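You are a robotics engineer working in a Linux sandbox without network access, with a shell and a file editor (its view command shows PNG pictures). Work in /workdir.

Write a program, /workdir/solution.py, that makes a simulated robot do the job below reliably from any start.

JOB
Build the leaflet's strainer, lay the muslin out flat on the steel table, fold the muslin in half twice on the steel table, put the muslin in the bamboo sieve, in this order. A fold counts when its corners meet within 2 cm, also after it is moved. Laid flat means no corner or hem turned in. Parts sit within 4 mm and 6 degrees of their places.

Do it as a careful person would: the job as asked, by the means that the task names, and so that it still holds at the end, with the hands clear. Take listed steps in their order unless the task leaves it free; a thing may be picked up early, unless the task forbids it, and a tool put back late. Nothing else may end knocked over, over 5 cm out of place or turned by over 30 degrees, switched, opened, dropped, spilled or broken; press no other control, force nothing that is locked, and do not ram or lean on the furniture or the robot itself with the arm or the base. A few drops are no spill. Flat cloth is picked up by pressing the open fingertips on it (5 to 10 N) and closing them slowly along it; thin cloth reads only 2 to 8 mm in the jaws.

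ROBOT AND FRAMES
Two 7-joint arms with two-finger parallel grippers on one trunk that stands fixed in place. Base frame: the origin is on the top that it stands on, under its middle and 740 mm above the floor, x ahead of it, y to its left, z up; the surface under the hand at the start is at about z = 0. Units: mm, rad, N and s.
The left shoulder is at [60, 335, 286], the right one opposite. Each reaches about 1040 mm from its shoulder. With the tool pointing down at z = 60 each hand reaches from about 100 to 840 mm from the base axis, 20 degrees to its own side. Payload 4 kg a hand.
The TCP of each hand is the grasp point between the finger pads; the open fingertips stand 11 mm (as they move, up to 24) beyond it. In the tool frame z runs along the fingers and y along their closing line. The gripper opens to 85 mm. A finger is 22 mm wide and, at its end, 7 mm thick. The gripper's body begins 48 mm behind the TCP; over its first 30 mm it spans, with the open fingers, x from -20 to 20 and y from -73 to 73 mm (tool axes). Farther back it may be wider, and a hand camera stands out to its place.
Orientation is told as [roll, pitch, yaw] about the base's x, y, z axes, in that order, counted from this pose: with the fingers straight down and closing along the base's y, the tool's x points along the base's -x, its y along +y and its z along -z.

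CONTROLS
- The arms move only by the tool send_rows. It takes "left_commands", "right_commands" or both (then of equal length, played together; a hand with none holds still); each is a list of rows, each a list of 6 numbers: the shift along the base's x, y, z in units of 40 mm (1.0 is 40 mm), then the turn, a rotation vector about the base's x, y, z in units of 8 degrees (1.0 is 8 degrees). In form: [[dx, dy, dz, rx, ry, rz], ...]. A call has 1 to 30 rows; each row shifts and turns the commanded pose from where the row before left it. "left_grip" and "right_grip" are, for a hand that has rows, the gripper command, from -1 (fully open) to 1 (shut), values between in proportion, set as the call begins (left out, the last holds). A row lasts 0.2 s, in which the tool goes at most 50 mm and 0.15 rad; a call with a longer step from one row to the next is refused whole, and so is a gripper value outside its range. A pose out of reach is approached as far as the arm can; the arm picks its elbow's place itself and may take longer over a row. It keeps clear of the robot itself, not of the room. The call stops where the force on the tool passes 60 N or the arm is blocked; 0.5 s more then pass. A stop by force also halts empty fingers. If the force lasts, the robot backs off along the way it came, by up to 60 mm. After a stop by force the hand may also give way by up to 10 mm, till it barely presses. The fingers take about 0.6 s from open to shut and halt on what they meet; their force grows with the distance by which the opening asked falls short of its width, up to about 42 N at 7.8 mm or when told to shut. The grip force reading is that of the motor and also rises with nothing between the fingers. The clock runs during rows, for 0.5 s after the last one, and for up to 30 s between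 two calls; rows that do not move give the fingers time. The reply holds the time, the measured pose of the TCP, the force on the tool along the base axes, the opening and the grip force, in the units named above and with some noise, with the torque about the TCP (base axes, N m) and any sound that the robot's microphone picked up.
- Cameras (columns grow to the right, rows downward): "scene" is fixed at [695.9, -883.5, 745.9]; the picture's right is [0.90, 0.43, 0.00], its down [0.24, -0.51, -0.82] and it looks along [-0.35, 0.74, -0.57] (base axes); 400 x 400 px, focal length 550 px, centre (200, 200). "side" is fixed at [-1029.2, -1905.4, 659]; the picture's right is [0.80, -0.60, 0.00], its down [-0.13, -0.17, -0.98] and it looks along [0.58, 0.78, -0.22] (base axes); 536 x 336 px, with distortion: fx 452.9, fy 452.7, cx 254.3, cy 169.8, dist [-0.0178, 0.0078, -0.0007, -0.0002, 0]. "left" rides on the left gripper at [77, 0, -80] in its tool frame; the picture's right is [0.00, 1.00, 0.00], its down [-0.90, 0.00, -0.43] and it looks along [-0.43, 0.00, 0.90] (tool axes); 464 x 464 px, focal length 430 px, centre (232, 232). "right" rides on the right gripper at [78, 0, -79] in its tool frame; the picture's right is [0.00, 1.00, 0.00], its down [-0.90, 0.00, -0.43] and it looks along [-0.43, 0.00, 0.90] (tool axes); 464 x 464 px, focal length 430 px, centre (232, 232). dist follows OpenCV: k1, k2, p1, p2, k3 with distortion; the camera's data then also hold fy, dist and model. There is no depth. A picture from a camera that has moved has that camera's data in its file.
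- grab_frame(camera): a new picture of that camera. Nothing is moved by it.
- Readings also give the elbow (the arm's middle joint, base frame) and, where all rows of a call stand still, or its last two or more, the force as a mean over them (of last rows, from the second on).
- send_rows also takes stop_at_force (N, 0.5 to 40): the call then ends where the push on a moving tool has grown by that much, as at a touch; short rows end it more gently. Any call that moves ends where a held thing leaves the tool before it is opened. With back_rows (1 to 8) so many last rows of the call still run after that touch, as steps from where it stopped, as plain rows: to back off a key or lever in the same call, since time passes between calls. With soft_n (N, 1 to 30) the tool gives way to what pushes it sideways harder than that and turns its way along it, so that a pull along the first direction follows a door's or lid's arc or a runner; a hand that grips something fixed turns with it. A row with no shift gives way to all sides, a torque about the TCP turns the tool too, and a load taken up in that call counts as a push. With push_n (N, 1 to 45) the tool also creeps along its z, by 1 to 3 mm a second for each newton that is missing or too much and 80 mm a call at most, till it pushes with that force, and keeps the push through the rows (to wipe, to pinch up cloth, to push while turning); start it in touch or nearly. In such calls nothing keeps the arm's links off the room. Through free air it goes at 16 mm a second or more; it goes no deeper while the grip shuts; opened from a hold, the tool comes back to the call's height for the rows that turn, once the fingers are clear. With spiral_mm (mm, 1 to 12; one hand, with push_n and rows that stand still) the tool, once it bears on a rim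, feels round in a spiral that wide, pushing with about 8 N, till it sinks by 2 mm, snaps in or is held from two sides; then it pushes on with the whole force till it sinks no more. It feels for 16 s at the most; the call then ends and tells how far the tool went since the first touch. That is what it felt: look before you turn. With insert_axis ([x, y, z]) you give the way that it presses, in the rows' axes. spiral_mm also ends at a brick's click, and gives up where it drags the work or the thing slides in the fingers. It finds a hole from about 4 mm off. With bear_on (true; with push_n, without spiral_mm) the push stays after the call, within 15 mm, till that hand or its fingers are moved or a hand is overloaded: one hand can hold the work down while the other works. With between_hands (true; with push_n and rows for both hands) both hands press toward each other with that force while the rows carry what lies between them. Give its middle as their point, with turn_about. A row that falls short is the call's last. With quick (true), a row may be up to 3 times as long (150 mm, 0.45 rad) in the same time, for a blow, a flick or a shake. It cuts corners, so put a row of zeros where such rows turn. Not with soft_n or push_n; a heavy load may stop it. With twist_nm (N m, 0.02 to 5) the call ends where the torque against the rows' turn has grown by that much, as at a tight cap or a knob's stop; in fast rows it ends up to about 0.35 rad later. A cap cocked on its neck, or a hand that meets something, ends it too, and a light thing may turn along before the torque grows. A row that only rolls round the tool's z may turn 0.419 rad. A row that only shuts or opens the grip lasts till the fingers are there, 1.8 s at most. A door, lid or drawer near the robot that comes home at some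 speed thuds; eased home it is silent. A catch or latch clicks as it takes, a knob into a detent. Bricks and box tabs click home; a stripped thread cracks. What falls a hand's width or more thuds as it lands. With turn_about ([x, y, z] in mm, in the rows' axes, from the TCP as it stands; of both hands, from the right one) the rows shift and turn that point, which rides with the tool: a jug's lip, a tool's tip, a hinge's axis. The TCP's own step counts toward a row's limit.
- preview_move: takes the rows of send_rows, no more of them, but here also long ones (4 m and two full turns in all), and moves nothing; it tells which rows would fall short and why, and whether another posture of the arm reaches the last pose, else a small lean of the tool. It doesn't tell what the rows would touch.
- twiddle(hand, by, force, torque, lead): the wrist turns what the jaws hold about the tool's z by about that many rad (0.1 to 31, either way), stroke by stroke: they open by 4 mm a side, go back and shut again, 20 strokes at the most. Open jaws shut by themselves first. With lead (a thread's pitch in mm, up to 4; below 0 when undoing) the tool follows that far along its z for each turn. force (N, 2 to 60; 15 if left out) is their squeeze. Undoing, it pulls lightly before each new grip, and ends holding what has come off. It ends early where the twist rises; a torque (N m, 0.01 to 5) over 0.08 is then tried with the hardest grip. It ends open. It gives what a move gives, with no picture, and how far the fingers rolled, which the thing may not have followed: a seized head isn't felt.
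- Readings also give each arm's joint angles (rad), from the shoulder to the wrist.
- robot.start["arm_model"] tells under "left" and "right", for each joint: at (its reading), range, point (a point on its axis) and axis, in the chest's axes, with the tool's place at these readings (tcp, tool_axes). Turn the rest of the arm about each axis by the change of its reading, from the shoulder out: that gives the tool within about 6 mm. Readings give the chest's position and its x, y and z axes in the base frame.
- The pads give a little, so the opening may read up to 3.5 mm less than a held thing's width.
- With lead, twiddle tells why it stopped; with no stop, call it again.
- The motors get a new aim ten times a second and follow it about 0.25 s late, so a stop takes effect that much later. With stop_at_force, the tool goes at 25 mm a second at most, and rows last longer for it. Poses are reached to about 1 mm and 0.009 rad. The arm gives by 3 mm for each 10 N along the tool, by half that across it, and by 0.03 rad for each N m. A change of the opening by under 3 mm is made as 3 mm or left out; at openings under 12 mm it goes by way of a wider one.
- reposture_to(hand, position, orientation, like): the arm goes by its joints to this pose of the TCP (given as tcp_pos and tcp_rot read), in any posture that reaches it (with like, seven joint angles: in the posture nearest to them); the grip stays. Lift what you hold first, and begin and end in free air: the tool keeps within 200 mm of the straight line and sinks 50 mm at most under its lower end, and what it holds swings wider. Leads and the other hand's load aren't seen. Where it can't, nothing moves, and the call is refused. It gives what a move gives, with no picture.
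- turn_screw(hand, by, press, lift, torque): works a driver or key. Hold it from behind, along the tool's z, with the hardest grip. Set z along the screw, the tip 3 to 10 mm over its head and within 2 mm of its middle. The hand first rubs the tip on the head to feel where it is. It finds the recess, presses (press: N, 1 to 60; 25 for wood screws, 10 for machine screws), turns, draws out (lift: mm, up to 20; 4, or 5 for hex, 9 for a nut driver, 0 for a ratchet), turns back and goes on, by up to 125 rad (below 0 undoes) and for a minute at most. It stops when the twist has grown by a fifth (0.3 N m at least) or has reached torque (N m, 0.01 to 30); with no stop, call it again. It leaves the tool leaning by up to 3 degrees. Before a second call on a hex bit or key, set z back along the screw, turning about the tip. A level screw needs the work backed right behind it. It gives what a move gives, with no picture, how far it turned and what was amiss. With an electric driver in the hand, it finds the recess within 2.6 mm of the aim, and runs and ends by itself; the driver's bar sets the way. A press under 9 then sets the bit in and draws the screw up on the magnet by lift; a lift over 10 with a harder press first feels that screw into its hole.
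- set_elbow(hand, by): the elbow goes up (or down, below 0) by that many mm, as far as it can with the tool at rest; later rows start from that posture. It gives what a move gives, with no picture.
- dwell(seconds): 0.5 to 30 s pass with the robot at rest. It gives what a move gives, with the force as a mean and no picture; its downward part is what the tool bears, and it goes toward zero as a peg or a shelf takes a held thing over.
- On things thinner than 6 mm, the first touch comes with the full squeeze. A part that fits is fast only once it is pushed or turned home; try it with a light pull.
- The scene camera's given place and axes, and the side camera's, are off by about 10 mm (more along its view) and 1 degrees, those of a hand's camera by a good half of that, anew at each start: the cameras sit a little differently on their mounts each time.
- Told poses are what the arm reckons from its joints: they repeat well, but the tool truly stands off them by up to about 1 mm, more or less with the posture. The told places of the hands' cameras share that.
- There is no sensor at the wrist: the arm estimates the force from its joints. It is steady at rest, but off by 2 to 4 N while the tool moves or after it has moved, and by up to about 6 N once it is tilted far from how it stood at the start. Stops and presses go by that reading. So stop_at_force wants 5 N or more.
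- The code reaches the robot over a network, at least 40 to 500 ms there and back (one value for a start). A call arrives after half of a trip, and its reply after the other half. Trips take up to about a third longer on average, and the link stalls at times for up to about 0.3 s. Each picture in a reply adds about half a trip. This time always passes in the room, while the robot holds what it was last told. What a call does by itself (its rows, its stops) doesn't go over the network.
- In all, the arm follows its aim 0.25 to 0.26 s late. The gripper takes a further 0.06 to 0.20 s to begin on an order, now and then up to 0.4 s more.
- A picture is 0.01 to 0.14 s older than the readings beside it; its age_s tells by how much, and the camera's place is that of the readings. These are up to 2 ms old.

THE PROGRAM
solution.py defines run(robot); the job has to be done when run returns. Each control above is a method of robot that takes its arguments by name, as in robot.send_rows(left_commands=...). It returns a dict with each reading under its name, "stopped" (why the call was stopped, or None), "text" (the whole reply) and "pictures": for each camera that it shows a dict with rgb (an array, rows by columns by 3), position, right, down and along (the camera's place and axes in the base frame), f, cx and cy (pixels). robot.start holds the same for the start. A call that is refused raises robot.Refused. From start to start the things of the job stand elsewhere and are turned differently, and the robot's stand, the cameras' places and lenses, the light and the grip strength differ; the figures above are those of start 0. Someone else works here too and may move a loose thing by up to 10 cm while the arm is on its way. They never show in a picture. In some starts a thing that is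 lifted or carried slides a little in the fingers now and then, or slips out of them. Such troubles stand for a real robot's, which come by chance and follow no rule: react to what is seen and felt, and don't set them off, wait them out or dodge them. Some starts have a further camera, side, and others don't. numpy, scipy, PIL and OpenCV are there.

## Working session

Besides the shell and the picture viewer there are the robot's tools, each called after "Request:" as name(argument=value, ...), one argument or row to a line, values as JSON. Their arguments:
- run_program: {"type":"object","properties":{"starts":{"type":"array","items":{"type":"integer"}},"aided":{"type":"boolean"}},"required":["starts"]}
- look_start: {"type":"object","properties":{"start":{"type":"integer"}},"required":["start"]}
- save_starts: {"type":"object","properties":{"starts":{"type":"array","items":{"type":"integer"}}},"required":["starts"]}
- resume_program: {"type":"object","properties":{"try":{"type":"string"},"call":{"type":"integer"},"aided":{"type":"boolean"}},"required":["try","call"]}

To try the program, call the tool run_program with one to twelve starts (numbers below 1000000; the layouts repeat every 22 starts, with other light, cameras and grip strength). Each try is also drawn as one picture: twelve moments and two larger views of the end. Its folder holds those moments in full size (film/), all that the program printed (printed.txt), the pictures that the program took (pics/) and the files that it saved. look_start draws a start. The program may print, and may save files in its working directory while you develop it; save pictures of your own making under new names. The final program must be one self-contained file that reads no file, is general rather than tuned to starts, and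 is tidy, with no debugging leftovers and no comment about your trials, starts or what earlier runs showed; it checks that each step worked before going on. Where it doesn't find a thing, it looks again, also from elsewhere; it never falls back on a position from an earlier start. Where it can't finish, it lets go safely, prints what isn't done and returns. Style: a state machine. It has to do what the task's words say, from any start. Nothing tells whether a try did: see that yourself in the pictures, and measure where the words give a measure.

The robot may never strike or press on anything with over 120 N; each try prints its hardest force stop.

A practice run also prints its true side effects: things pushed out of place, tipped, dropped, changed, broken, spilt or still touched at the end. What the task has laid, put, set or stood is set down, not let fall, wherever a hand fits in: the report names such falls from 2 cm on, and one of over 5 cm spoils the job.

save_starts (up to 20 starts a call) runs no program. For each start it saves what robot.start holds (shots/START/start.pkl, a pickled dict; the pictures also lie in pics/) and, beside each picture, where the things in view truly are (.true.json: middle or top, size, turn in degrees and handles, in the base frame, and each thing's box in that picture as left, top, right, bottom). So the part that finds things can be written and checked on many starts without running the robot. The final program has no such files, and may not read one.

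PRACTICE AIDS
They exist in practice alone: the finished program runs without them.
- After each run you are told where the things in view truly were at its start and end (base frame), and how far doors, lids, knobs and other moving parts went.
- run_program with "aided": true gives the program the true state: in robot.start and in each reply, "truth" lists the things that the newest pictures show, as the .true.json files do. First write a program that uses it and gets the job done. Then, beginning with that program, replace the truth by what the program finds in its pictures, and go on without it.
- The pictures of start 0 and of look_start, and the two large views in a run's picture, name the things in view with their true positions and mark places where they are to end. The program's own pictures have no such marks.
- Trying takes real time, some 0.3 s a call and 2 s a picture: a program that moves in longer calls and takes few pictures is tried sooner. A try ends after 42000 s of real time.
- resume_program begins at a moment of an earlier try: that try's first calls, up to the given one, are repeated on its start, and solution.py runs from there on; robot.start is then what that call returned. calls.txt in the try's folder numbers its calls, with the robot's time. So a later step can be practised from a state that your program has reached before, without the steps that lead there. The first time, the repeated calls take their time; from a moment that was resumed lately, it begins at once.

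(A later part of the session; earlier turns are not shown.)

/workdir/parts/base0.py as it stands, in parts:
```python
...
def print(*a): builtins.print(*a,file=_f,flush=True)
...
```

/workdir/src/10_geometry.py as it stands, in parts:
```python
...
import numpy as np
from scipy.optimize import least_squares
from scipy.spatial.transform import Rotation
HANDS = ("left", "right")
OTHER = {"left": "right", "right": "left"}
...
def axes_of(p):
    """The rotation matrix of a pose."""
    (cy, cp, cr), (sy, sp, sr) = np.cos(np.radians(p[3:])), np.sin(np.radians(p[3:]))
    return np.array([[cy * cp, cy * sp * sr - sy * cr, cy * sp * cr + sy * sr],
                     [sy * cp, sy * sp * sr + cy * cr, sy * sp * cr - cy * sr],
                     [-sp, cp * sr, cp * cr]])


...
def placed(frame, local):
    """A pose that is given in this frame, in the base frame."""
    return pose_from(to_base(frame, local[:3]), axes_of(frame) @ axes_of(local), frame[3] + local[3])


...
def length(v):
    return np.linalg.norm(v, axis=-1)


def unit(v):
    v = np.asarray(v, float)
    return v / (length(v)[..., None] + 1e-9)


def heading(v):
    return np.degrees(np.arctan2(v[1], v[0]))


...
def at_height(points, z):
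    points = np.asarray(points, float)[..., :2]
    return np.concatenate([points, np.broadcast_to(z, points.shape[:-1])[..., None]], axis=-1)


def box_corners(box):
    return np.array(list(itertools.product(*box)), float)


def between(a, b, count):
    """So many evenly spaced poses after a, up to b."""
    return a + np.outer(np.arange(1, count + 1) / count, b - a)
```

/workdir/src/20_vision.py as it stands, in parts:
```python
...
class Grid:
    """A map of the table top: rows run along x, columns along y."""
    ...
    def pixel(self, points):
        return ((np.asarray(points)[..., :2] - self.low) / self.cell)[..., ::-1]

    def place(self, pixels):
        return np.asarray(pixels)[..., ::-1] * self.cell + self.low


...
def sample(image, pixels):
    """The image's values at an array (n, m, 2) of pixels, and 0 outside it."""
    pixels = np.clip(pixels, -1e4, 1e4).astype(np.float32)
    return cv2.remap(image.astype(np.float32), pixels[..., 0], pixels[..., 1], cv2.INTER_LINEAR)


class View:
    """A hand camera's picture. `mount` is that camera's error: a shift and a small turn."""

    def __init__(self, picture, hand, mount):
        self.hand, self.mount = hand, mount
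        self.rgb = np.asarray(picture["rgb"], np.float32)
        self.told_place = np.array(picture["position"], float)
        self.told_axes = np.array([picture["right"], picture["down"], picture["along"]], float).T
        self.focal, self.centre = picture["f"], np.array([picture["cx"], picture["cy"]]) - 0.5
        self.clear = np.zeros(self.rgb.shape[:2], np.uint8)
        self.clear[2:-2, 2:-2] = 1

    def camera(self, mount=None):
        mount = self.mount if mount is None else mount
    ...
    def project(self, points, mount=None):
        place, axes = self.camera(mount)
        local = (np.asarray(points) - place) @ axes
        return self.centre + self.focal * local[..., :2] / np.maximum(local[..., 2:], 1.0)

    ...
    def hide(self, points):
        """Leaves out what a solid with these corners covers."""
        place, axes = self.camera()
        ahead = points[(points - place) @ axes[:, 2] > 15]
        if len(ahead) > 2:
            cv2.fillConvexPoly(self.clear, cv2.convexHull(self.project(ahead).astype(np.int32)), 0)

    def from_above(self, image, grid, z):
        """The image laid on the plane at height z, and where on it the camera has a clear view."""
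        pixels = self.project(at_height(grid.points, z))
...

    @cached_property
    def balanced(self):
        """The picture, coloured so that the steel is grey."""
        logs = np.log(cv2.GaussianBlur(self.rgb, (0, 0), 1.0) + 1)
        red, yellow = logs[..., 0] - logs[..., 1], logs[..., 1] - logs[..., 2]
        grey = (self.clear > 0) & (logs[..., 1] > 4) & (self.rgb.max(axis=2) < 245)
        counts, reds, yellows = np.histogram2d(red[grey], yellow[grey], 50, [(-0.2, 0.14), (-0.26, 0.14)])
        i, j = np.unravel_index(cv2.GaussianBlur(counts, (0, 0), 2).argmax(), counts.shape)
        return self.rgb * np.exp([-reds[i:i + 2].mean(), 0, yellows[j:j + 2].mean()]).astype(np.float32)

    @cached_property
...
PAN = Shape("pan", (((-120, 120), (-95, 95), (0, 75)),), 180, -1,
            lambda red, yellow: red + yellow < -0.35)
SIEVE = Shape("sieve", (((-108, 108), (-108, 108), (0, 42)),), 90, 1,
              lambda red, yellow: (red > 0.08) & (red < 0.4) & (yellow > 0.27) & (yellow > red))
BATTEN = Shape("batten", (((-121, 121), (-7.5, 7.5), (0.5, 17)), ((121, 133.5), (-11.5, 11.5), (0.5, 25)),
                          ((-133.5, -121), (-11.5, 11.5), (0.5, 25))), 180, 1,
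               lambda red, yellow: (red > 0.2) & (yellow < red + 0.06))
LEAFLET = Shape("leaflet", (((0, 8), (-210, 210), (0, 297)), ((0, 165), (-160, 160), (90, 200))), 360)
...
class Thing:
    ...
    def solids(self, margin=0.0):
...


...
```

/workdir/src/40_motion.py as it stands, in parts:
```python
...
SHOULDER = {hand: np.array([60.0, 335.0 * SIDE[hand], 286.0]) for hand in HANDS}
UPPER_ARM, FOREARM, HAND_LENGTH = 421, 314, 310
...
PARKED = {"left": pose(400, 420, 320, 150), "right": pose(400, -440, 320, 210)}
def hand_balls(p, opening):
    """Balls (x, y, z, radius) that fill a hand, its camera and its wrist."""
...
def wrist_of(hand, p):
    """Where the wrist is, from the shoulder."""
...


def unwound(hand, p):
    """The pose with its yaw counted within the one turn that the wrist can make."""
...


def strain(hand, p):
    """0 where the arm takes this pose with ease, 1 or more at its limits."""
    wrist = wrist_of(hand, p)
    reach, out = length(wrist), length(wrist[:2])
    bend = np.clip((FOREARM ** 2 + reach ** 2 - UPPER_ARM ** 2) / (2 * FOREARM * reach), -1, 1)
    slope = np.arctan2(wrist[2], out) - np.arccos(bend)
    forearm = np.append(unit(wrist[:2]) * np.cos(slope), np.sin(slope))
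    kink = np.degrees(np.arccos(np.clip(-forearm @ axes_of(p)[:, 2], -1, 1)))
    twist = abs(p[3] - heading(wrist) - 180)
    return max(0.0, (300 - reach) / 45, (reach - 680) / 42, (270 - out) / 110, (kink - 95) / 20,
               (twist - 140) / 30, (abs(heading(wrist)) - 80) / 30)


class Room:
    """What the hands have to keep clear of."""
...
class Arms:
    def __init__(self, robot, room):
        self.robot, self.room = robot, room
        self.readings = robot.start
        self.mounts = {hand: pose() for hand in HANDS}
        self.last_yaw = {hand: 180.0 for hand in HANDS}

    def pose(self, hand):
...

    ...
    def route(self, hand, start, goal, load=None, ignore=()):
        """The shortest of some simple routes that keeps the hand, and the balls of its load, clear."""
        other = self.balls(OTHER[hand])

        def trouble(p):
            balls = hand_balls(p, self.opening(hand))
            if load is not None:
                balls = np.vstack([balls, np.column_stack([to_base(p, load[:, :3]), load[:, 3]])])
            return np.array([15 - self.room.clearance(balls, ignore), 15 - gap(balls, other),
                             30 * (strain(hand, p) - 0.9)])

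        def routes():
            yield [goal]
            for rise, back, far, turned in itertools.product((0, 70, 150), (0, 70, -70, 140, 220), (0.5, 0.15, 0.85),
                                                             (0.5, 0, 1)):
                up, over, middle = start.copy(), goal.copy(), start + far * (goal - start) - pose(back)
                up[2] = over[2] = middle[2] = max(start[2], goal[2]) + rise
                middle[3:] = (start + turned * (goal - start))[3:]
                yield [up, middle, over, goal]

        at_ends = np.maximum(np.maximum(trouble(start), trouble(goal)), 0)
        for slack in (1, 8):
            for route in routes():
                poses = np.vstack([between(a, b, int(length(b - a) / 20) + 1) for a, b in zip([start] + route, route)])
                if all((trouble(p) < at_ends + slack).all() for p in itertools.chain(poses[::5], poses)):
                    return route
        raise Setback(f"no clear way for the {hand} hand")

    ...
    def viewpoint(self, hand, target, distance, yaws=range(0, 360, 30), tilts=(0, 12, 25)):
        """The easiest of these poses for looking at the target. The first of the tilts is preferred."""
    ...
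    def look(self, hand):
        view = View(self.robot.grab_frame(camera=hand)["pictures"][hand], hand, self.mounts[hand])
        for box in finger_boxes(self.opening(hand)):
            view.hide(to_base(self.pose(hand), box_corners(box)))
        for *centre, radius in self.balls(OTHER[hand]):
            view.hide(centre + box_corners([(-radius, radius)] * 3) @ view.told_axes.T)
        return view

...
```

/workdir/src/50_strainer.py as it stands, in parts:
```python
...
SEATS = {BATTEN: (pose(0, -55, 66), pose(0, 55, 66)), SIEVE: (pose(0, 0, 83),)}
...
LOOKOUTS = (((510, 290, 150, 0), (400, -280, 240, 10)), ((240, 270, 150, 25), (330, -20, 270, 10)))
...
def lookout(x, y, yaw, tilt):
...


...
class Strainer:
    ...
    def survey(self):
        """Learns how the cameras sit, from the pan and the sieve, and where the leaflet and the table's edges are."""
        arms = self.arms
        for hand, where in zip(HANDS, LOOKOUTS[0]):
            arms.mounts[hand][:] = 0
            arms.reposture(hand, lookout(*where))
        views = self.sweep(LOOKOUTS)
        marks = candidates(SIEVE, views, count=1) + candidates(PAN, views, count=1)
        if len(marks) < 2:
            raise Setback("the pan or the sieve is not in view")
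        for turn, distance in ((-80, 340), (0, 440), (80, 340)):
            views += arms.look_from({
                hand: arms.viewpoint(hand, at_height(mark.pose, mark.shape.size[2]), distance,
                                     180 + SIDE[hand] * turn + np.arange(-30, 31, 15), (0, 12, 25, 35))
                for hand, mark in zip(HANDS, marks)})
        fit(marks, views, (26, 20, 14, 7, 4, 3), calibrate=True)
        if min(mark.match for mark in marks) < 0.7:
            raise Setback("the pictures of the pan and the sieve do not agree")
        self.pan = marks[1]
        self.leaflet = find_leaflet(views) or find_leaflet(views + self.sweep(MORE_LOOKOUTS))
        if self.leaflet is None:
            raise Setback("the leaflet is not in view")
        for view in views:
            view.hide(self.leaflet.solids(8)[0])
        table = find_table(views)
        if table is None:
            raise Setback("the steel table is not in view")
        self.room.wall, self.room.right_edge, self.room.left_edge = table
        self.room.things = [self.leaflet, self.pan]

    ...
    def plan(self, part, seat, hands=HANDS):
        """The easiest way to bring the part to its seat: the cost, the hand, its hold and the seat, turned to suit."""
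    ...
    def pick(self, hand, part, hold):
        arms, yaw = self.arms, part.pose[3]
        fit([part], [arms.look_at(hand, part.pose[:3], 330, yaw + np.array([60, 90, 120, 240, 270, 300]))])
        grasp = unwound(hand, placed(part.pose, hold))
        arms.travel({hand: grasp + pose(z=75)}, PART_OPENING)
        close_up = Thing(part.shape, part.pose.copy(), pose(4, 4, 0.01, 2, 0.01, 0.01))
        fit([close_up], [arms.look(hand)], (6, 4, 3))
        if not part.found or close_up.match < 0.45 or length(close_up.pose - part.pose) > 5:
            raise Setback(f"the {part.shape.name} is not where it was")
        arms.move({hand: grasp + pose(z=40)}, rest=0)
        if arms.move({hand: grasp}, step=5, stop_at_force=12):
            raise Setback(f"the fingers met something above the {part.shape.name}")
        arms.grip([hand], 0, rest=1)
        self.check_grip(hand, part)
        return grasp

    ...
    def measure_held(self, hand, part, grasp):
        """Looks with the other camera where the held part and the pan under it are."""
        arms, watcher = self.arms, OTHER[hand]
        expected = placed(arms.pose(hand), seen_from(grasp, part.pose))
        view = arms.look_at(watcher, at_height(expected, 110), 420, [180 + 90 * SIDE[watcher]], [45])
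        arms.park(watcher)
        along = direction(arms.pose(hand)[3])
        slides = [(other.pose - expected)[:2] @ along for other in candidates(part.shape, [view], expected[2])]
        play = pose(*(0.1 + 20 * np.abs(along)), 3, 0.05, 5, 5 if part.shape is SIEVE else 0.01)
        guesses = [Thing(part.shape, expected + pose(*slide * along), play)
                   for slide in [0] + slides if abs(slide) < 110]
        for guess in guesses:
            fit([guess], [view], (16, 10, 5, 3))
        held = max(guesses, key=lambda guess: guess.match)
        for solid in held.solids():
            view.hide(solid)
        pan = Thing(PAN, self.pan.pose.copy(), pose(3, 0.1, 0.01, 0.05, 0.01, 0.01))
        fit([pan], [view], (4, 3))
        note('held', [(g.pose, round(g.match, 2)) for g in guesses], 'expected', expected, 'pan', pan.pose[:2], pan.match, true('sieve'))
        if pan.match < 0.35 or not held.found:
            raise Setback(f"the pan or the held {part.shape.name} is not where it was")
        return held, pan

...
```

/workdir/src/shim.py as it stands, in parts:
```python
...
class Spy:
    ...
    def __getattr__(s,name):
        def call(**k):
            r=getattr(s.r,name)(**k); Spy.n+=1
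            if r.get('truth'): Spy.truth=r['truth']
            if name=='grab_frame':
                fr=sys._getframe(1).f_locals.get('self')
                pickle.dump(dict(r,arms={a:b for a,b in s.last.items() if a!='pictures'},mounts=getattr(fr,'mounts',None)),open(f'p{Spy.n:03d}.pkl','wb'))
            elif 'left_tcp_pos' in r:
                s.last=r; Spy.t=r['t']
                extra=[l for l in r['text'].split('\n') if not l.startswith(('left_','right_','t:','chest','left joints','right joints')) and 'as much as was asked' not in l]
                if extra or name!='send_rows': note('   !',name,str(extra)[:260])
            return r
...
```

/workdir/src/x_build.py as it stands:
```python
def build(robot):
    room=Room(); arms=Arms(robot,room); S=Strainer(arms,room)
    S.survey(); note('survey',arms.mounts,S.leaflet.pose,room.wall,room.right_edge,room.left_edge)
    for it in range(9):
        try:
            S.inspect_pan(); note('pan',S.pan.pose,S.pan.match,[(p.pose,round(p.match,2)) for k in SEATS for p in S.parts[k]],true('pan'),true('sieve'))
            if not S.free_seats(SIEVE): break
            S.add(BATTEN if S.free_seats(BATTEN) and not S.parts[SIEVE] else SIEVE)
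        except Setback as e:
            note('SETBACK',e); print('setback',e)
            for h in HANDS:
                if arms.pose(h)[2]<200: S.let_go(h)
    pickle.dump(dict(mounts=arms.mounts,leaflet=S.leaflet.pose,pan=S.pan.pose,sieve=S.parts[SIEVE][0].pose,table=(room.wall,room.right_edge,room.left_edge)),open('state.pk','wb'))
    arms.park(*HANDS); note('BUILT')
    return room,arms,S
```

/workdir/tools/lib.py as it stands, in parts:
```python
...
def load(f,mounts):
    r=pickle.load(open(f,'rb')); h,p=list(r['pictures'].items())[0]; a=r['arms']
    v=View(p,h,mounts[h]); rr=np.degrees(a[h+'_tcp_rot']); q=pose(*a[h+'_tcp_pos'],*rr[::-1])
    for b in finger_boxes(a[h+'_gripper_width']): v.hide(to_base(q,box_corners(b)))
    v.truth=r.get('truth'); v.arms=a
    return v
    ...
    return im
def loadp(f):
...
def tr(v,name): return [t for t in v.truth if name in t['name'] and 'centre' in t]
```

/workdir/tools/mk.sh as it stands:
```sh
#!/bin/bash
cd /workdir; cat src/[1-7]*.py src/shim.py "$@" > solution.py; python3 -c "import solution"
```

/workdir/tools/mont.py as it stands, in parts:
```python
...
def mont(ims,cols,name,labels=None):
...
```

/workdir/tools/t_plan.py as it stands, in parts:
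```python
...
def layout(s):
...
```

View /workdir/tmp/v.png

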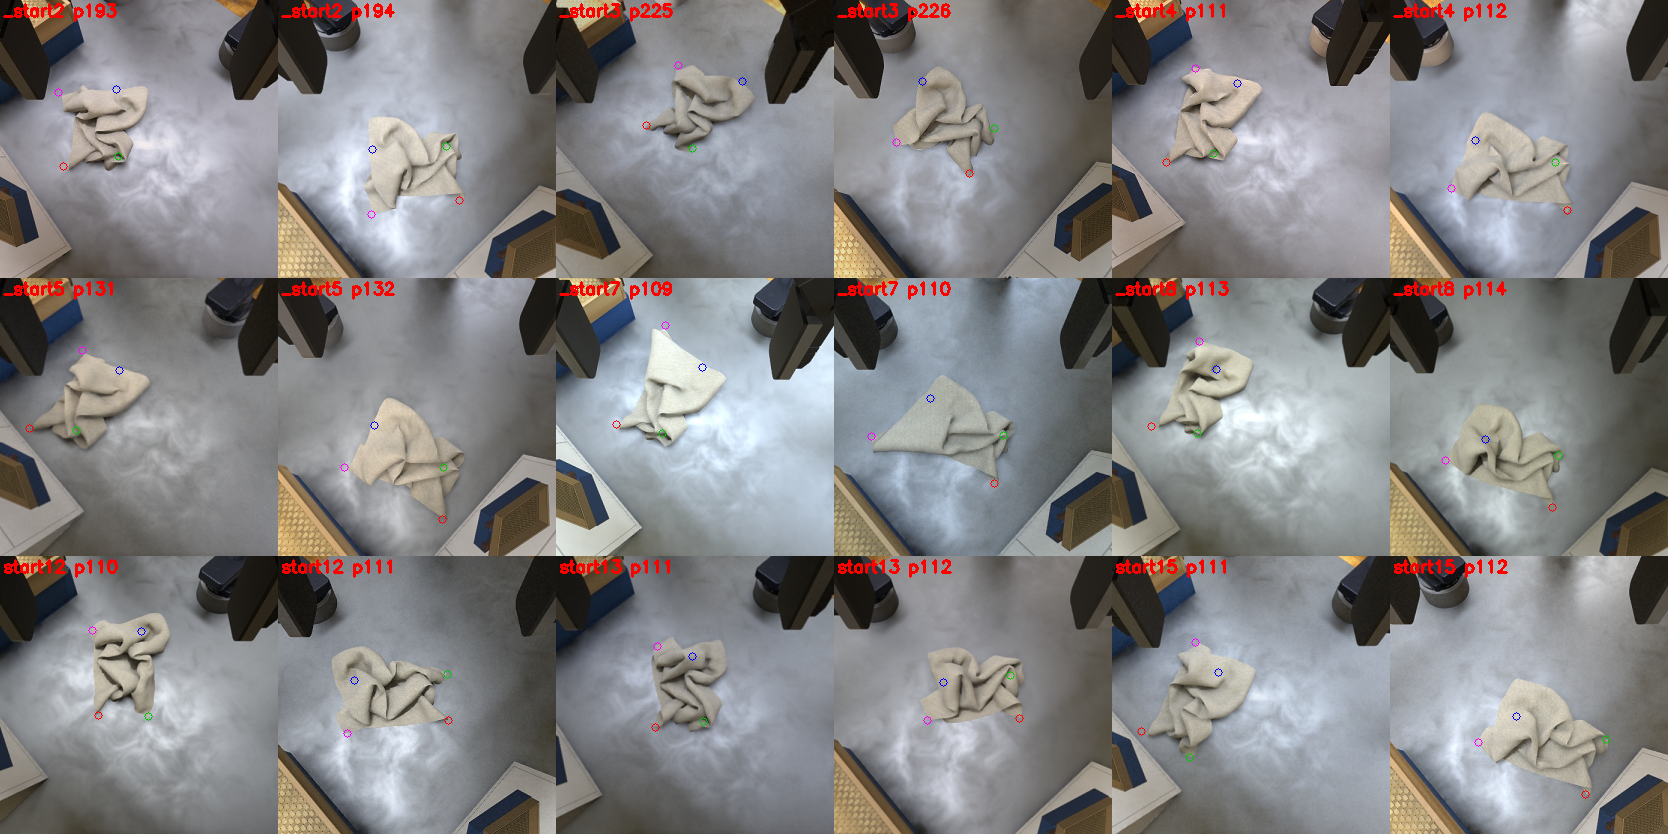

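```bash
cd /workdir && cat >> tools/lib.py <<'E'
def room_of(d):
    st=pickle.load(open(d+'/state.pk','rb')); room=Room(); room.wall,room.right_edge,room.left_edge=st['table']
    room.things=[Thing(LEAFLET,st['leaflet']),Thing(PAN,st['pan']),Thing(SIEVE,st['sieve'])]; return room
def loadc(f,room):
    v=loadp(f); a=v.arms; o=OTHER[v.hand]; q=pose(*a[o+'_tcp_pos'],*np.degrees(a[o+'_tcp_rot'])[::-1])
    for *c,r in hand_balls(q,a[o+'_gripper_width']): v.hide(c+box_corners([(-r,r)]*3)@v.told_axes.T)
    return v
E
cat > tmp/t.py <<'E'
exec(open('/workdir/tools/lib.py').read())
G=Grid((50,-280),(600,300),2.0); ims=[]
for s in (2,3,4,5,7,8,12,13,15):
    d=f'runs/011_start{s}'; room=room_of(d); ms=[]
    for f in sorted(glob.glob(d+'/p*.pkl'))[-4:-2]:
        v=loadc(f,room)
        for t in room.things: v.hide(t.solids(6)[0])
        w,seen=v.from_above(v.warmth,G,2)
        im=cv2.applyColorMap(np.clip((w+0.03)/0.13*255,0,255).astype(np.uint8),cv2.COLORMAP_TURBO)[...,::-1].copy(); im[~seen]=0; ims.append(im[::-1,::-1])
mont(ims,6,'tmp/v.png')
E
python3 tmp/t.py
```

```text
(no output)
```

View /workdir/tmp/v.png

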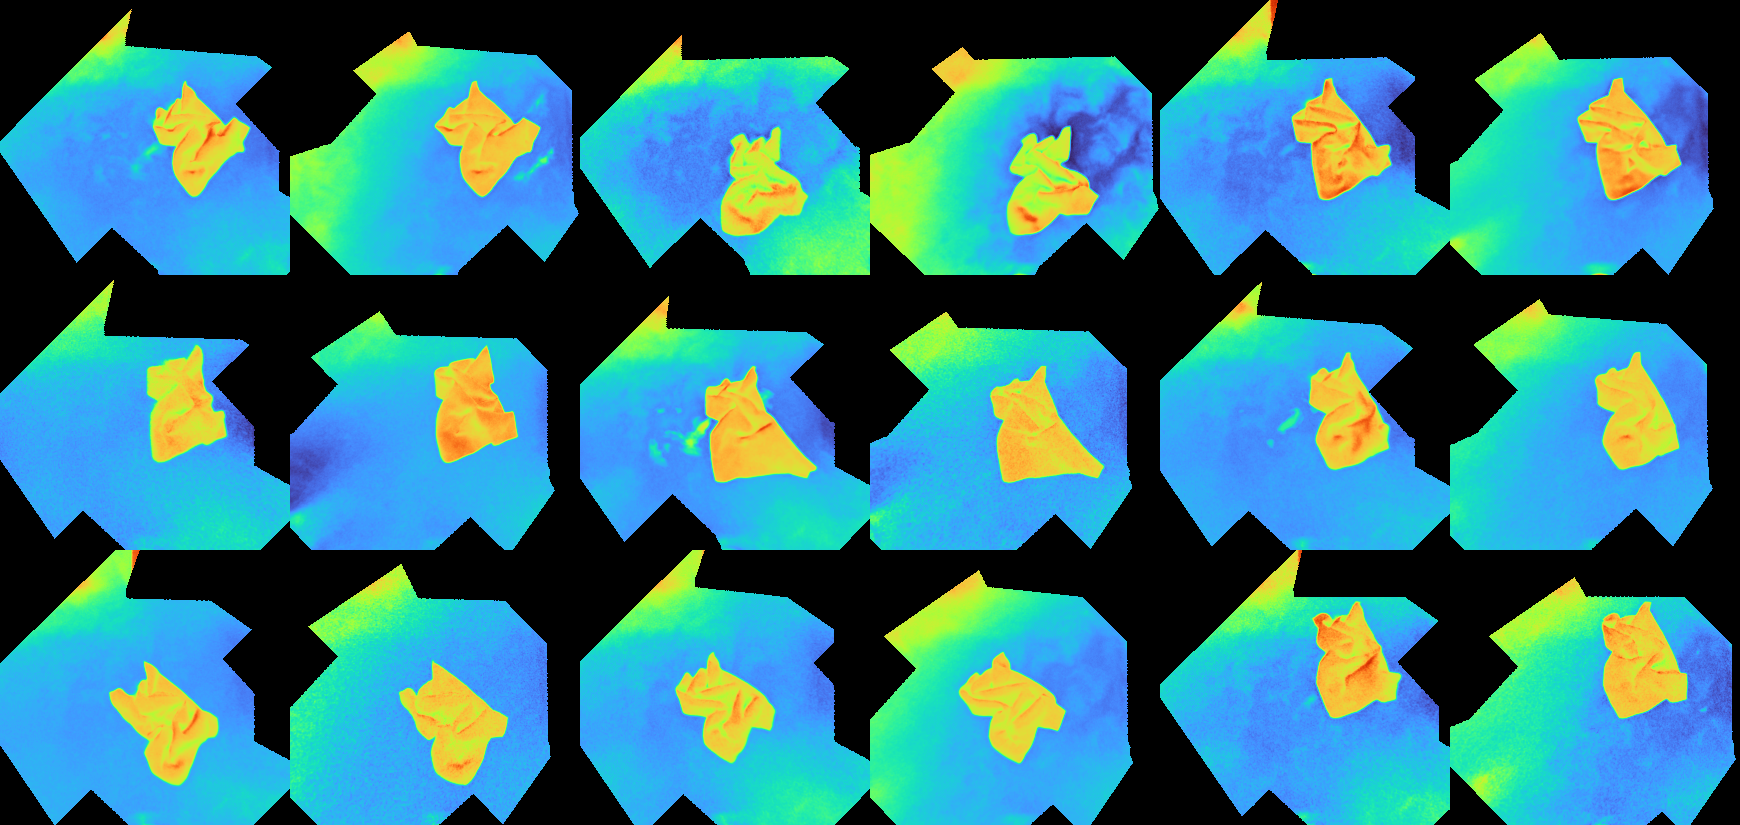

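```bash
cd /workdir && python3 - <<'E'
import re
p='src/20_vision.py'; s=open(p).read()
s=s.replace('''    """A hand camera's picture. `mount` is that camera's error: a shift and a small turn."""

    def __init__(self, picture, hand, mount):
        self.hand, self.mount = hand, mount
''','''    """A hand camera's picture, with that camera's mounting error and, once known, its colour cast."""

    def __init__(self, picture, hand, mount, cast=None):
        self.hand, self.mount, self.known_cast = hand, mount, cast
''')
s=s.replace('''    def balanced(self):
        """The picture, coloured so that the steel is grey."""
''','''    def cast(self):
        """The steel's colour in this picture."""
''')
s=s.replace('''        return self.rgb * np.exp([-reds[i:i + 2].mean(), 0, yellows[j:j + 2].mean()]).astype(np.float32)
''','''        return np.exp([reds[i:i + 2].mean(), 0, -yellows[j:j + 2].mean()])

    @cached_property
    def balanced(self):
        """The picture, coloured so that the steel is grey."""
        return self.rgb / np.float32(self.cast if self.known_cast is None else self.known_cast)
''')
open(p,'w').write(s)
p='src/40_motion.py'; s=open(p).read()
s=s.replace('''        self.last_yaw = {hand: 180.0''','''        self.casts = {}
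        self.last_yaw = {hand: 180.0''')
s=s.replace('''        view = View(self.robot.grab_frame(camera=hand)["pictures"][hand], hand, self.mounts[hand])
''','''        picture = self.robot.grab_frame(camera=hand)["pictures"][hand]
        view = View(picture, hand, self.mounts[hand], self.casts.get(hand))
''')
s=s.replace('''def strain(hand, p):
    """0 where the arm takes this pose with ease, 1 or more at its limits."""
    wrist = wrist_of(hand, p)
    reach, out = length(wrist), length(wrist[:2])
    bend = np.clip((FOREARM ** 2 + reach ** 2 - UPPER_ARM ** 2) / (2 * FOREARM * reach), -1, 1)
    slope = np.arctan2(wrist[2], out) - np.arccos(bend)
    forearm = np.append(unit(wrist[:2]) * np.cos(slope), np.sin(slope))
    kink = np.degrees(np.arccos(np.clip(-forearm @ axes_of(p)[:, 2], -1, 1)))
''','''def forearm_to(wrist):
    """The forearm's direction, with the elbow up."""
    reach = length(wrist)
    bend = np.clip((FOREARM ** 2 + reach ** 2 - UPPER_ARM ** 2) / (2 * FOREARM * reach), -1, 1)
    slope = np.arcsin(wrist[2] / reach) - np.arccos(bend)
    return np.append(unit(wrist[:2]) * np.cos(slope), np.sin(slope))


def arm_balls(hand, p):
    wrist = wrist_of(hand, p)
    elbow = wrist - FOREARM * forearm_to(wrist)
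    points = np.vstack([between(wrist, elbow, 4), between(elbow, np.zeros(3), 4)])
    return np.column_stack([points + SHOULDER[hand], np.full(len(points), 55)])


def strain(hand, p):
    """0 where the arm takes this pose with ease, 1 or more at its limits."""
    wrist = wrist_of(hand, p)
    reach, out = length(wrist), length(wrist[:2])
    kink = np.degrees(np.arccos(np.clip(-forearm_to(wrist) @ axes_of(p)[:, 2], -1, 1)))
''')
open(p,'w').write(s)
p='src/50_strainer.py'; s=open(p).read()
s=s.replace('''        self.pan = marks[1]
''','''        self.pan = marks[1]
        arms.casts = {hand: np.median([view.cast for view in views if view.hand == hand], axis=0) for hand in HANDS}
''')
s=s.replace("if not part.found or close_up.match < 0.45","if min(part.match, close_up.match) < 0.4")
s=s.replace("if pan.match < 0.35 or not held.found:","if pan.match < 0.35 or held.match < 0.45:")
open(p,'w').write(s)
p='src/x_build.py'; s=open(p).read()
s=s.replace("dict(mounts=arms.mounts,","dict(mounts=arms.mounts,casts=arms.casts,")
open(p,'w').write(s)
p='src/shim.py'; s=open(p).read()
s=s.replace("mounts=getattr(fr,'mounts',None))","mounts=getattr(fr,'mounts',None),casts=getattr(fr,'casts',{}))")
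open(p,'w').write(s)
p='tools/lib.py'; s=open(p).read()
s=s.replace("v=View(p,h,mounts[h]);","v=View(p,h,mounts[h],r.get('casts',{}).get(h));")
open(p,'w').write(s)
E
cat > tmp/t.py <<'E'
exec(open('/workdir/tools/lib.py').read())
np.set_printoptions(precision=2)
for s in (3,4,7,15):
    V=[loadp(f) for f in sorted(glob.glob(f'runs/011_start{s}/p*.pkl'))]
    for h in HANDS:
        c=np.log([v.cast for v in V if v.hand==h])[:,[0,2]]
        print(s,h,np.median(c[:5],0),'all',np.percentile(c,[0,10,50,90,100],axis=0).T.round(2).tolist(),c[-2:].round(2).tolist())
exec(open('tools/t_plan.py').read().split("if __name__")[0])
S=layout(10); A=S.arms
for p in S.parts[BATTEN]:
  for q in SEATS[BATTEN]:
    c,h,hold,seat=S.plan(p,q); A.P=dict(PARKED); A.P[h]=lookout(*LOOKOUTS[1][h=='right'])
    v=A.viewpoint(h,p.pose[:3],330,p.pose[3]+np.array([60, 90, 120, 240, 270, 300])); g=unwound(h,placed(p.pose,hold))
    print(c,h,v,g,[round(strain(h,x),1) for x in between(v,g+pose(z=75),8)])
E
python3 tmp/t.py
```

```text
3 left [-0.03  0.06] all [[-0.03, -0.03, -0.03, 0.01, 0.01], [0.0, 0.01, 0.06, 0.07, 0.07]] [[-0.03, 0.06], [-0.03, 0.06]]
3 right [-0.01  0.04] all [[-0.03, -0.01, 0.0, 0.03, 0.05], [-0.06, -0.03, 0.02, 0.05, 0.07]] [[-0.01, 0.03], [-0.01, 0.03]]
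4 left [0.01 0.06] all [[0.0, 0.01, 0.01, 0.01, 0.02], [0.03, 0.05, 0.05, 0.06, 0.06]] [[0.01, 0.05], [0.01, 0.05]]
4 right [-0.03  0.08] all [[-0.04, -0.04, -0.03, 0.14, 0.14], [-0.14, -0.14, 0.07, 0.08, 0.08]] [[-0.03, 0.06], [-0.03, 0.06]]
7 left [-0.07  0.06] all [[-0.08, -0.08, -0.07, -0.07, 0.08], [-0.14, 0.06, 0.06, 0.07, 0.07]] [[-0.07, 0.06], [-0.08, 0.06]]
7 right [-0.09  0.08] all [[-0.09, -0.09, -0.09, 0.08, 0.08], [-0.14, -0.14, 0.08, 0.09, 0.09]] [[-0.09, 0.08], [-0.09, 0.07]]
15 left [-0.05  0.06] all [[-0.05, -0.05, -0.05, -0.03, 0.14], [-0.14, 0.04, 0.06, 0.06, 0.06]] [[-0.05, 0.06], [-0.04, 0.06]]
15 right [-0.03  0.05] all [[-0.04, -0.03, -0.03, -0.02, 0.06], [-0.1, 0.02, 0.05, 0.05, 0.06]] [[-0.03, 0.04], [-0.03, 0.04]]
0.2989517461523649 right [415.5 298.9 224.6 202.   25.5   0. ] [448.  312.   29.3  82.  -20.    0. ] [np.float64(0.6), np.float64(1.4), np.float64(1.9), np.float64(2.1), np.float64(1.9), np.float64(1.3), np.float64(0.6), np.float64(0.4)]
0.09124082780432227 left [420.4 333.6 224.6 142.   25.5   0. ] [448. 312.  27. 262.   0.   0.] [np.float64(0.1), np.float64(0.0), 0.0, 0.0, 0.0, 0.0, 0.0, 0.0]
2.0766817532225357 left [559.1 315.7 224.6 174.   25.5   0. ] [585.9 330.3  29.4 114.   28.    0. ] [0.0, 0.0, 0.0, 0.0, 0.0, 0.0, 0.0, 0.0]
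0.07346305002654463 left [559.1 315.7 224.6 174.   25.5   0. ] [594. 312.  27. 114.   0.   0.] [0.0, 0.0, 0.0, 0.0, 0.0, 0.0, 0.0, 0.0]
```

```bash
cd /workdir && python3 - <<'E'
p='src/40_motion.py'; s=open(p).read()
old=s[s.index("            for rise, back, far, turned in"):s.index("                up[2] = over[2]")]
new='''            home = unit((SHOULDER[hand] - (start + goal)[:3] / 2)[:2])
            detours = [(0, 0), (-70, 0), (70, 0), 110 * home, -110 * home, (-140, 0), (-220, 0)]
            for rise, detour, far, turned in itertools.product((0, 70, 150), detours, (0.5, 0.15, 0.85), (0.5, 0, 1)):
                up, over, middle = start.copy(), goal.copy(), start + far * (goal - start) + pose(*detour)
'''
s=s.replace(old,new).replace("for slack in (1, 8):","for slack in ((1, 1, 1), (8, 8, 25)):")
open(p,'w').write(s)
E
cat > src/30_outline.py <<'E'


# ---------------------------------------------------------------- the muslin's outline

FINE = Grid((-20, -340), (700, 520), 1.5)
CLOTH_WARMTH = 0.04


@dataclass
class Tip:
    """A place where the outline comes to a point."""
    place: np.ndarray
    outward: np.ndarray
    angle: float
    index: int


@dataclass
class Outline:
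    points: np.ndarray   # 2 mm apart, anticlockwise
    hidden: np.ndarray   # those of them beyond which no camera could see

    @cached_property
    def area(self):
        return cv2.contourArea(self.points)

    @cached_property
    def middle(self):
        moments = cv2.moments(self.points)
        return np.array([moments["m10"], moments["m01"]]) / moments["m00"]

    @cached_property
    def box(self):
        """The corners of the smallest rectangle round it, anticlockwise, with a long side first."""
        corners = cv2.boxPoints(cv2.minAreaRect(self.points)).astype(float)
        corners = corners[np.argsort(heading((corners - corners.mean(axis=0)).T))]
        return np.roll(corners, -length(np.diff(corners[:3], axis=0)).argmax(), axis=0)

    @cached_property
    def size(self):
        return length(np.diff(self.box[:3], axis=0))

    def depth(self, point):
        """How far inside the outline a point lies."""
        return cv2.pointPolygonTest(self.points, tuple(map(float, point[:2])), True)

    @cached_property
    def tips(self):
        behind, ahead = (unit(sum(np.roll(self.points, way * k, axis=0) - self.points for k in range(8, 22)))
                         for way in (1, -1))
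        angles = (heading(behind.T) - heading(ahead.T)) % 360
        sharpest = np.min([np.roll(angles, k) for k in range(-11, 12)], axis=0)
        return [Tip(self.points[k].astype(float), -unit(behind[k] + ahead[k]), angles[k], k)
                for k in np.flatnonzero((angles == sharpest) & (angles < 155))]

    def stretch(self, first, second):
        """The outline's points from one tip on to another."""
        return np.roll(self.points, -first.index, axis=0)[:(second.index - first.index) % len(self.points) + 1]


def find_cloth(views):
    """The outline of what is warm in colour in every view of it and has a sharp edge, unlike the steel's reflections."""
    maps = [view.from_above(view.warmth, FINE, 2) for view in views]
    seen = np.any([clear for _, clear in maps], axis=0)
    warmth = np.min([np.where(clear, warm, 1) for warm, clear in maps], axis=0) * seen
    disc = cv2.getStructuringElement(cv2.MORPH_ELLIPSE, (9, 9))
    smooth = cv2.GaussianBlur(warmth, (0, 0), 1)
    contrast = np.max([cv2.morphologyEx(cv2.GaussianBlur(warm, (0, 0), 1), cv2.MORPH_GRADIENT, disc)
                       * cv2.erode(np.uint8(clear), disc, iterations=2) for warm, clear in maps], axis=0)
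    cores = cv2.morphologyEx(np.uint8((smooth > CLOTH_WARMTH) & (smooth < 0.13)), cv2.MORPH_OPEN, np.ones((3, 3)))
    rims = [rim[:, 0] for rim in cv2.findContours(cores, cv2.RETR_EXTERNAL, cv2.CHAIN_APPROX_NONE)[0]
            if cv2.contourArea(rim) * FINE.cell ** 2 > 2500]
    sharp = [(contrast[rim[:, 1], rim[:, 0]] > 0.03).sum() for rim in rims]
    if max(sharp, default=0) * FINE.cell < 100:
        return None
    core = cv2.fillPoly(np.zeros_like(cores), [rims[np.argmax(sharp)]], 1)
    high, low = cv2.dilate(smooth, disc), cv2.erode(smooth, disc)
    edge = (2 * warmth > high + low) & (high - low > 0.025)
    cloth = (cv2.dilate(core, disc) & edge) | core
    rim = max(cv2.findContours(cloth, cv2.RETR_EXTERNAL, cv2.CHAIN_APPROX_NONE)[0], key=len)[:, 0]
    points = gaussian_filter1d(FINE.place(rim), 1.2, axis=0, mode="wrap")
    run = np.cumsum(length(points - np.roll(points, 1, axis=0)))
    points = np.column_stack([np.interp(np.arange(0, run[-1], 2), run, v, period=run[-1]) for v in points.T])
    hidden = sample(cv2.erode(np.uint8(seen), disc), FINE.pixel(points)[None])[0] < 0.5
    return Outline(np.float32(points), points[hidden])
E
sed -i 's/^from scipy.optimize import least_squares/from scipy.ndimage import gaussian_filter1d\nfrom scipy.optimize import least_squares/' src/10_geometry.py
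cat >> tools/lib.py <<'E'
def ortho(views,o,c=None,half=260,cell=1.6):
    c=np.round(o.middle if c is None else c); G=Grid(tuple(c-half),tuple(c+half),cell)
    ms=[(sample(v.balanced,v.project(at_height(G.points,2))),v.from_above(v.warmth,G,2)[1]) for v in views]
    im=ms[0][0]*0.5
    for a,s in ms[::-1]: im[s]=a[s]
    im=np.clip(im,0,255).astype(np.uint8); P=lambda p:tuple(np.round(G.pixel(p)).astype(int).tolist())
    if o is not None:
        for p in o.points[::2]: cv2.circle(im,P(p),0,(0,255,0),-1)
        for p in o.hidden: cv2.circle(im,P(p),1,(255,128,0),-1)
        for t in o.tips: cv2.line(im,P(t.place),P(t.place+t.outward*(170-t.angle)/3),(255,255,0),1)
    for t in tr(views[0],'muslin') if views[0].truth else []:
        for i,q in enumerate(t.get('own_corners',[])): cv2.circle(im,P(q),4,[(255,0,0),(0,200,0),(0,0,255),(255,0,255)][i],1)
    return im[::-1,::-1].copy()
E
cat > tmp/t.py <<'E'
exec(open('/workdir/tools/lib.py').read())
ims=[]
for s in (2,3,4,5,7,8,12,13,15):
    d=f'runs/011_start{s}'; room=room_of(d); V=[loadc(f,room) for f in sorted(glob.glob(d+'/p*.pkl'))[-4:-2]]
    for v in V:
        for t in room.things: v.hide(t.solids(4)[0])
    t=time.time(); o=find_cloth(V); print(s,round(time.time()-t,2),int(o.area),len(o.hidden),cv2.contourArea(o.points,True)>0,[int(t.angle) for t in o.tips])
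    ims.append(ortho(V,o,half=170,cell=1))
mont(ims,5,'tmp/v.png')
E
python3 tmp/t.py
```

```text
2 0.1 21361 0 True [93, 134, 99, 50, 110, 129, 152]
3 0.09 11081 0 True [124, 112, 144, 148, 35, 63, 51, 39, 99, 112]
4 0.08 24199 0 True [110, 120, 53, 119, 125, 96]
5 0.08 22626 0 True [110, 120, 56, 108, 138, 99]
7 0.08 27224 0 True [91, 46, 139, 114, 130, 153, 100]
8 0.08 22397 0 True [103, 48, 124, 122, 140, 114]
12 0.08 24904 0 True [112, 110, 56, 80, 146, 147]
13 0.08 21493 0 True [94, 102, 119, 54, 124, 130, 121, 137]
15 0.08 24534 0 True [104, 136, 60, 86, 148, 153, 109]
```

View /workdir/tmp/v.png

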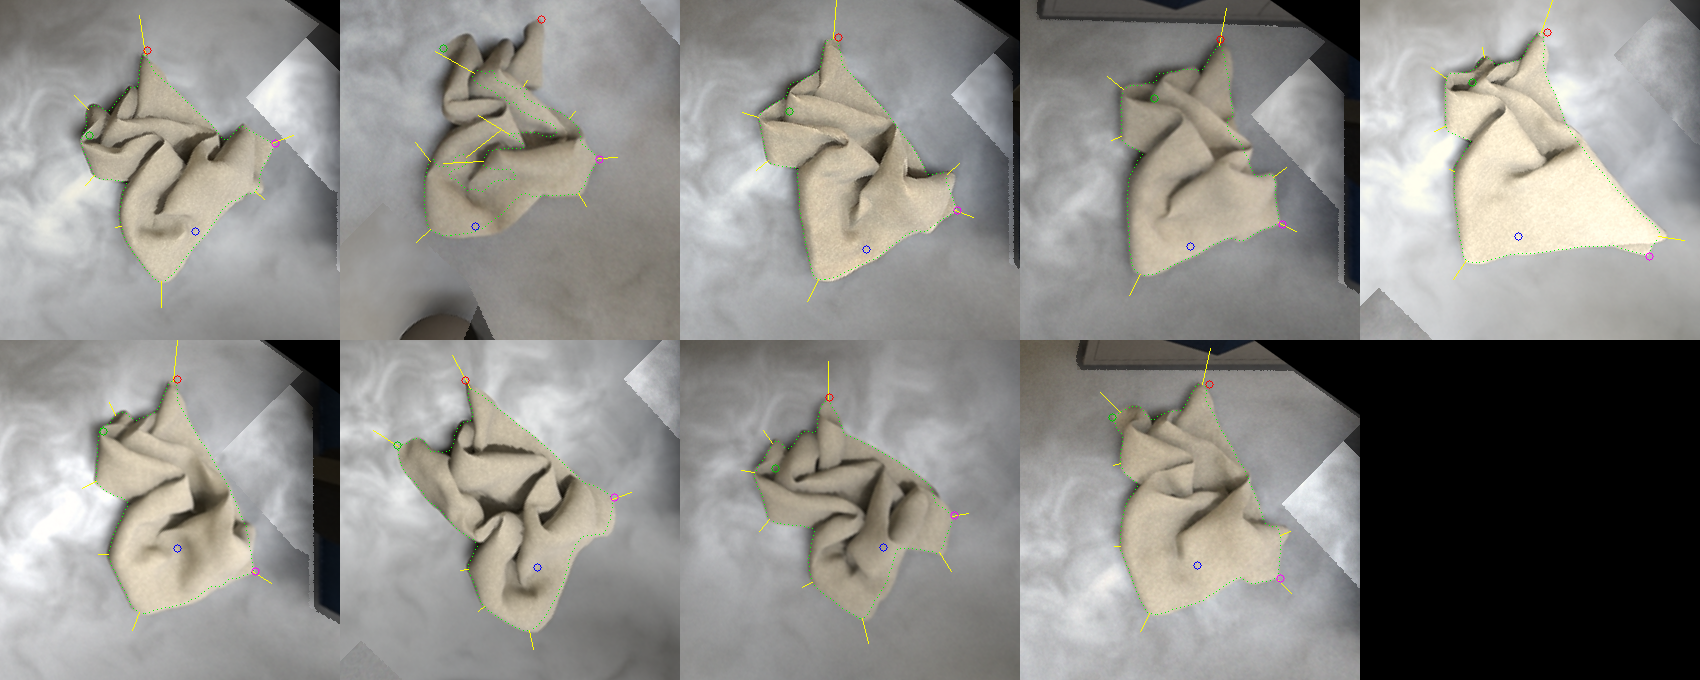

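```bash
cd /workdir && python3 - <<'E'
p='src/30_outline.py'; s=open(p).read()
s=s.replace("CLOTH_WARMTH = 0.04\n","")
old=s[s.index("    cores = cv2.morphologyEx"):s.index("    high, low =")]
new='''    best, core = 3.0, None
    for level in np.arange(0.015, 0.061, 0.005):
        patches = cv2.morphologyEx(np.uint8((smooth > level) & (smooth < 0.13)), cv2.MORPH_OPEN, np.ones((3, 3)))
        for rim in cv2.findContours(patches, cv2.RETR_EXTERNAL, cv2.CHAIN_APPROX_NONE)[0]:
            score = (np.minimum(contrast[rim[:, 0, 1], rim[:, 0, 0]], 0.06) - 0.025).sum()
            if score > best and cv2.contourArea(rim) * FINE.cell ** 2 > 2500:
                best, core = score, cv2.fillPoly(np.zeros_like(patches), [rim], 1)
    if core is None:
        return None
'''
s=s.replace(old,new).replace("cloth = (cv2.dilate(core, disc) & edge) | core","cloth = (cv2.dilate(core, disc) & edge) | cv2.erode(core, np.ones((3, 3)))")
open(p,'w').write(s)
E
python3 tmp/t.py
```

```text
2 0.13 21374 0 True [134, 99, 48, 112, 129, 152, 93]
3 0.14 21829 0 True [124, 112, 144, 47, 84, 112]
4 0.15 24210 0 True [110, 120, 53, 119, 125, 96]
5 0.13 22685 0 True [110, 120, 54, 111, 141, 99]
7 0.11 27224 0 True [91, 46, 139, 114, 130, 153, 100]
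8 0.1 22422 0 True [105, 48, 124, 122, 140, 114]
12 0.1 24911 0 True [111, 110, 52, 80, 146, 147]
13 0.1 21506 0 True [94, 102, 119, 54, 125, 129, 121, 137]
15 0.14 24559 0 True [104, 136, 60, 87, 148, 153, 109]
```

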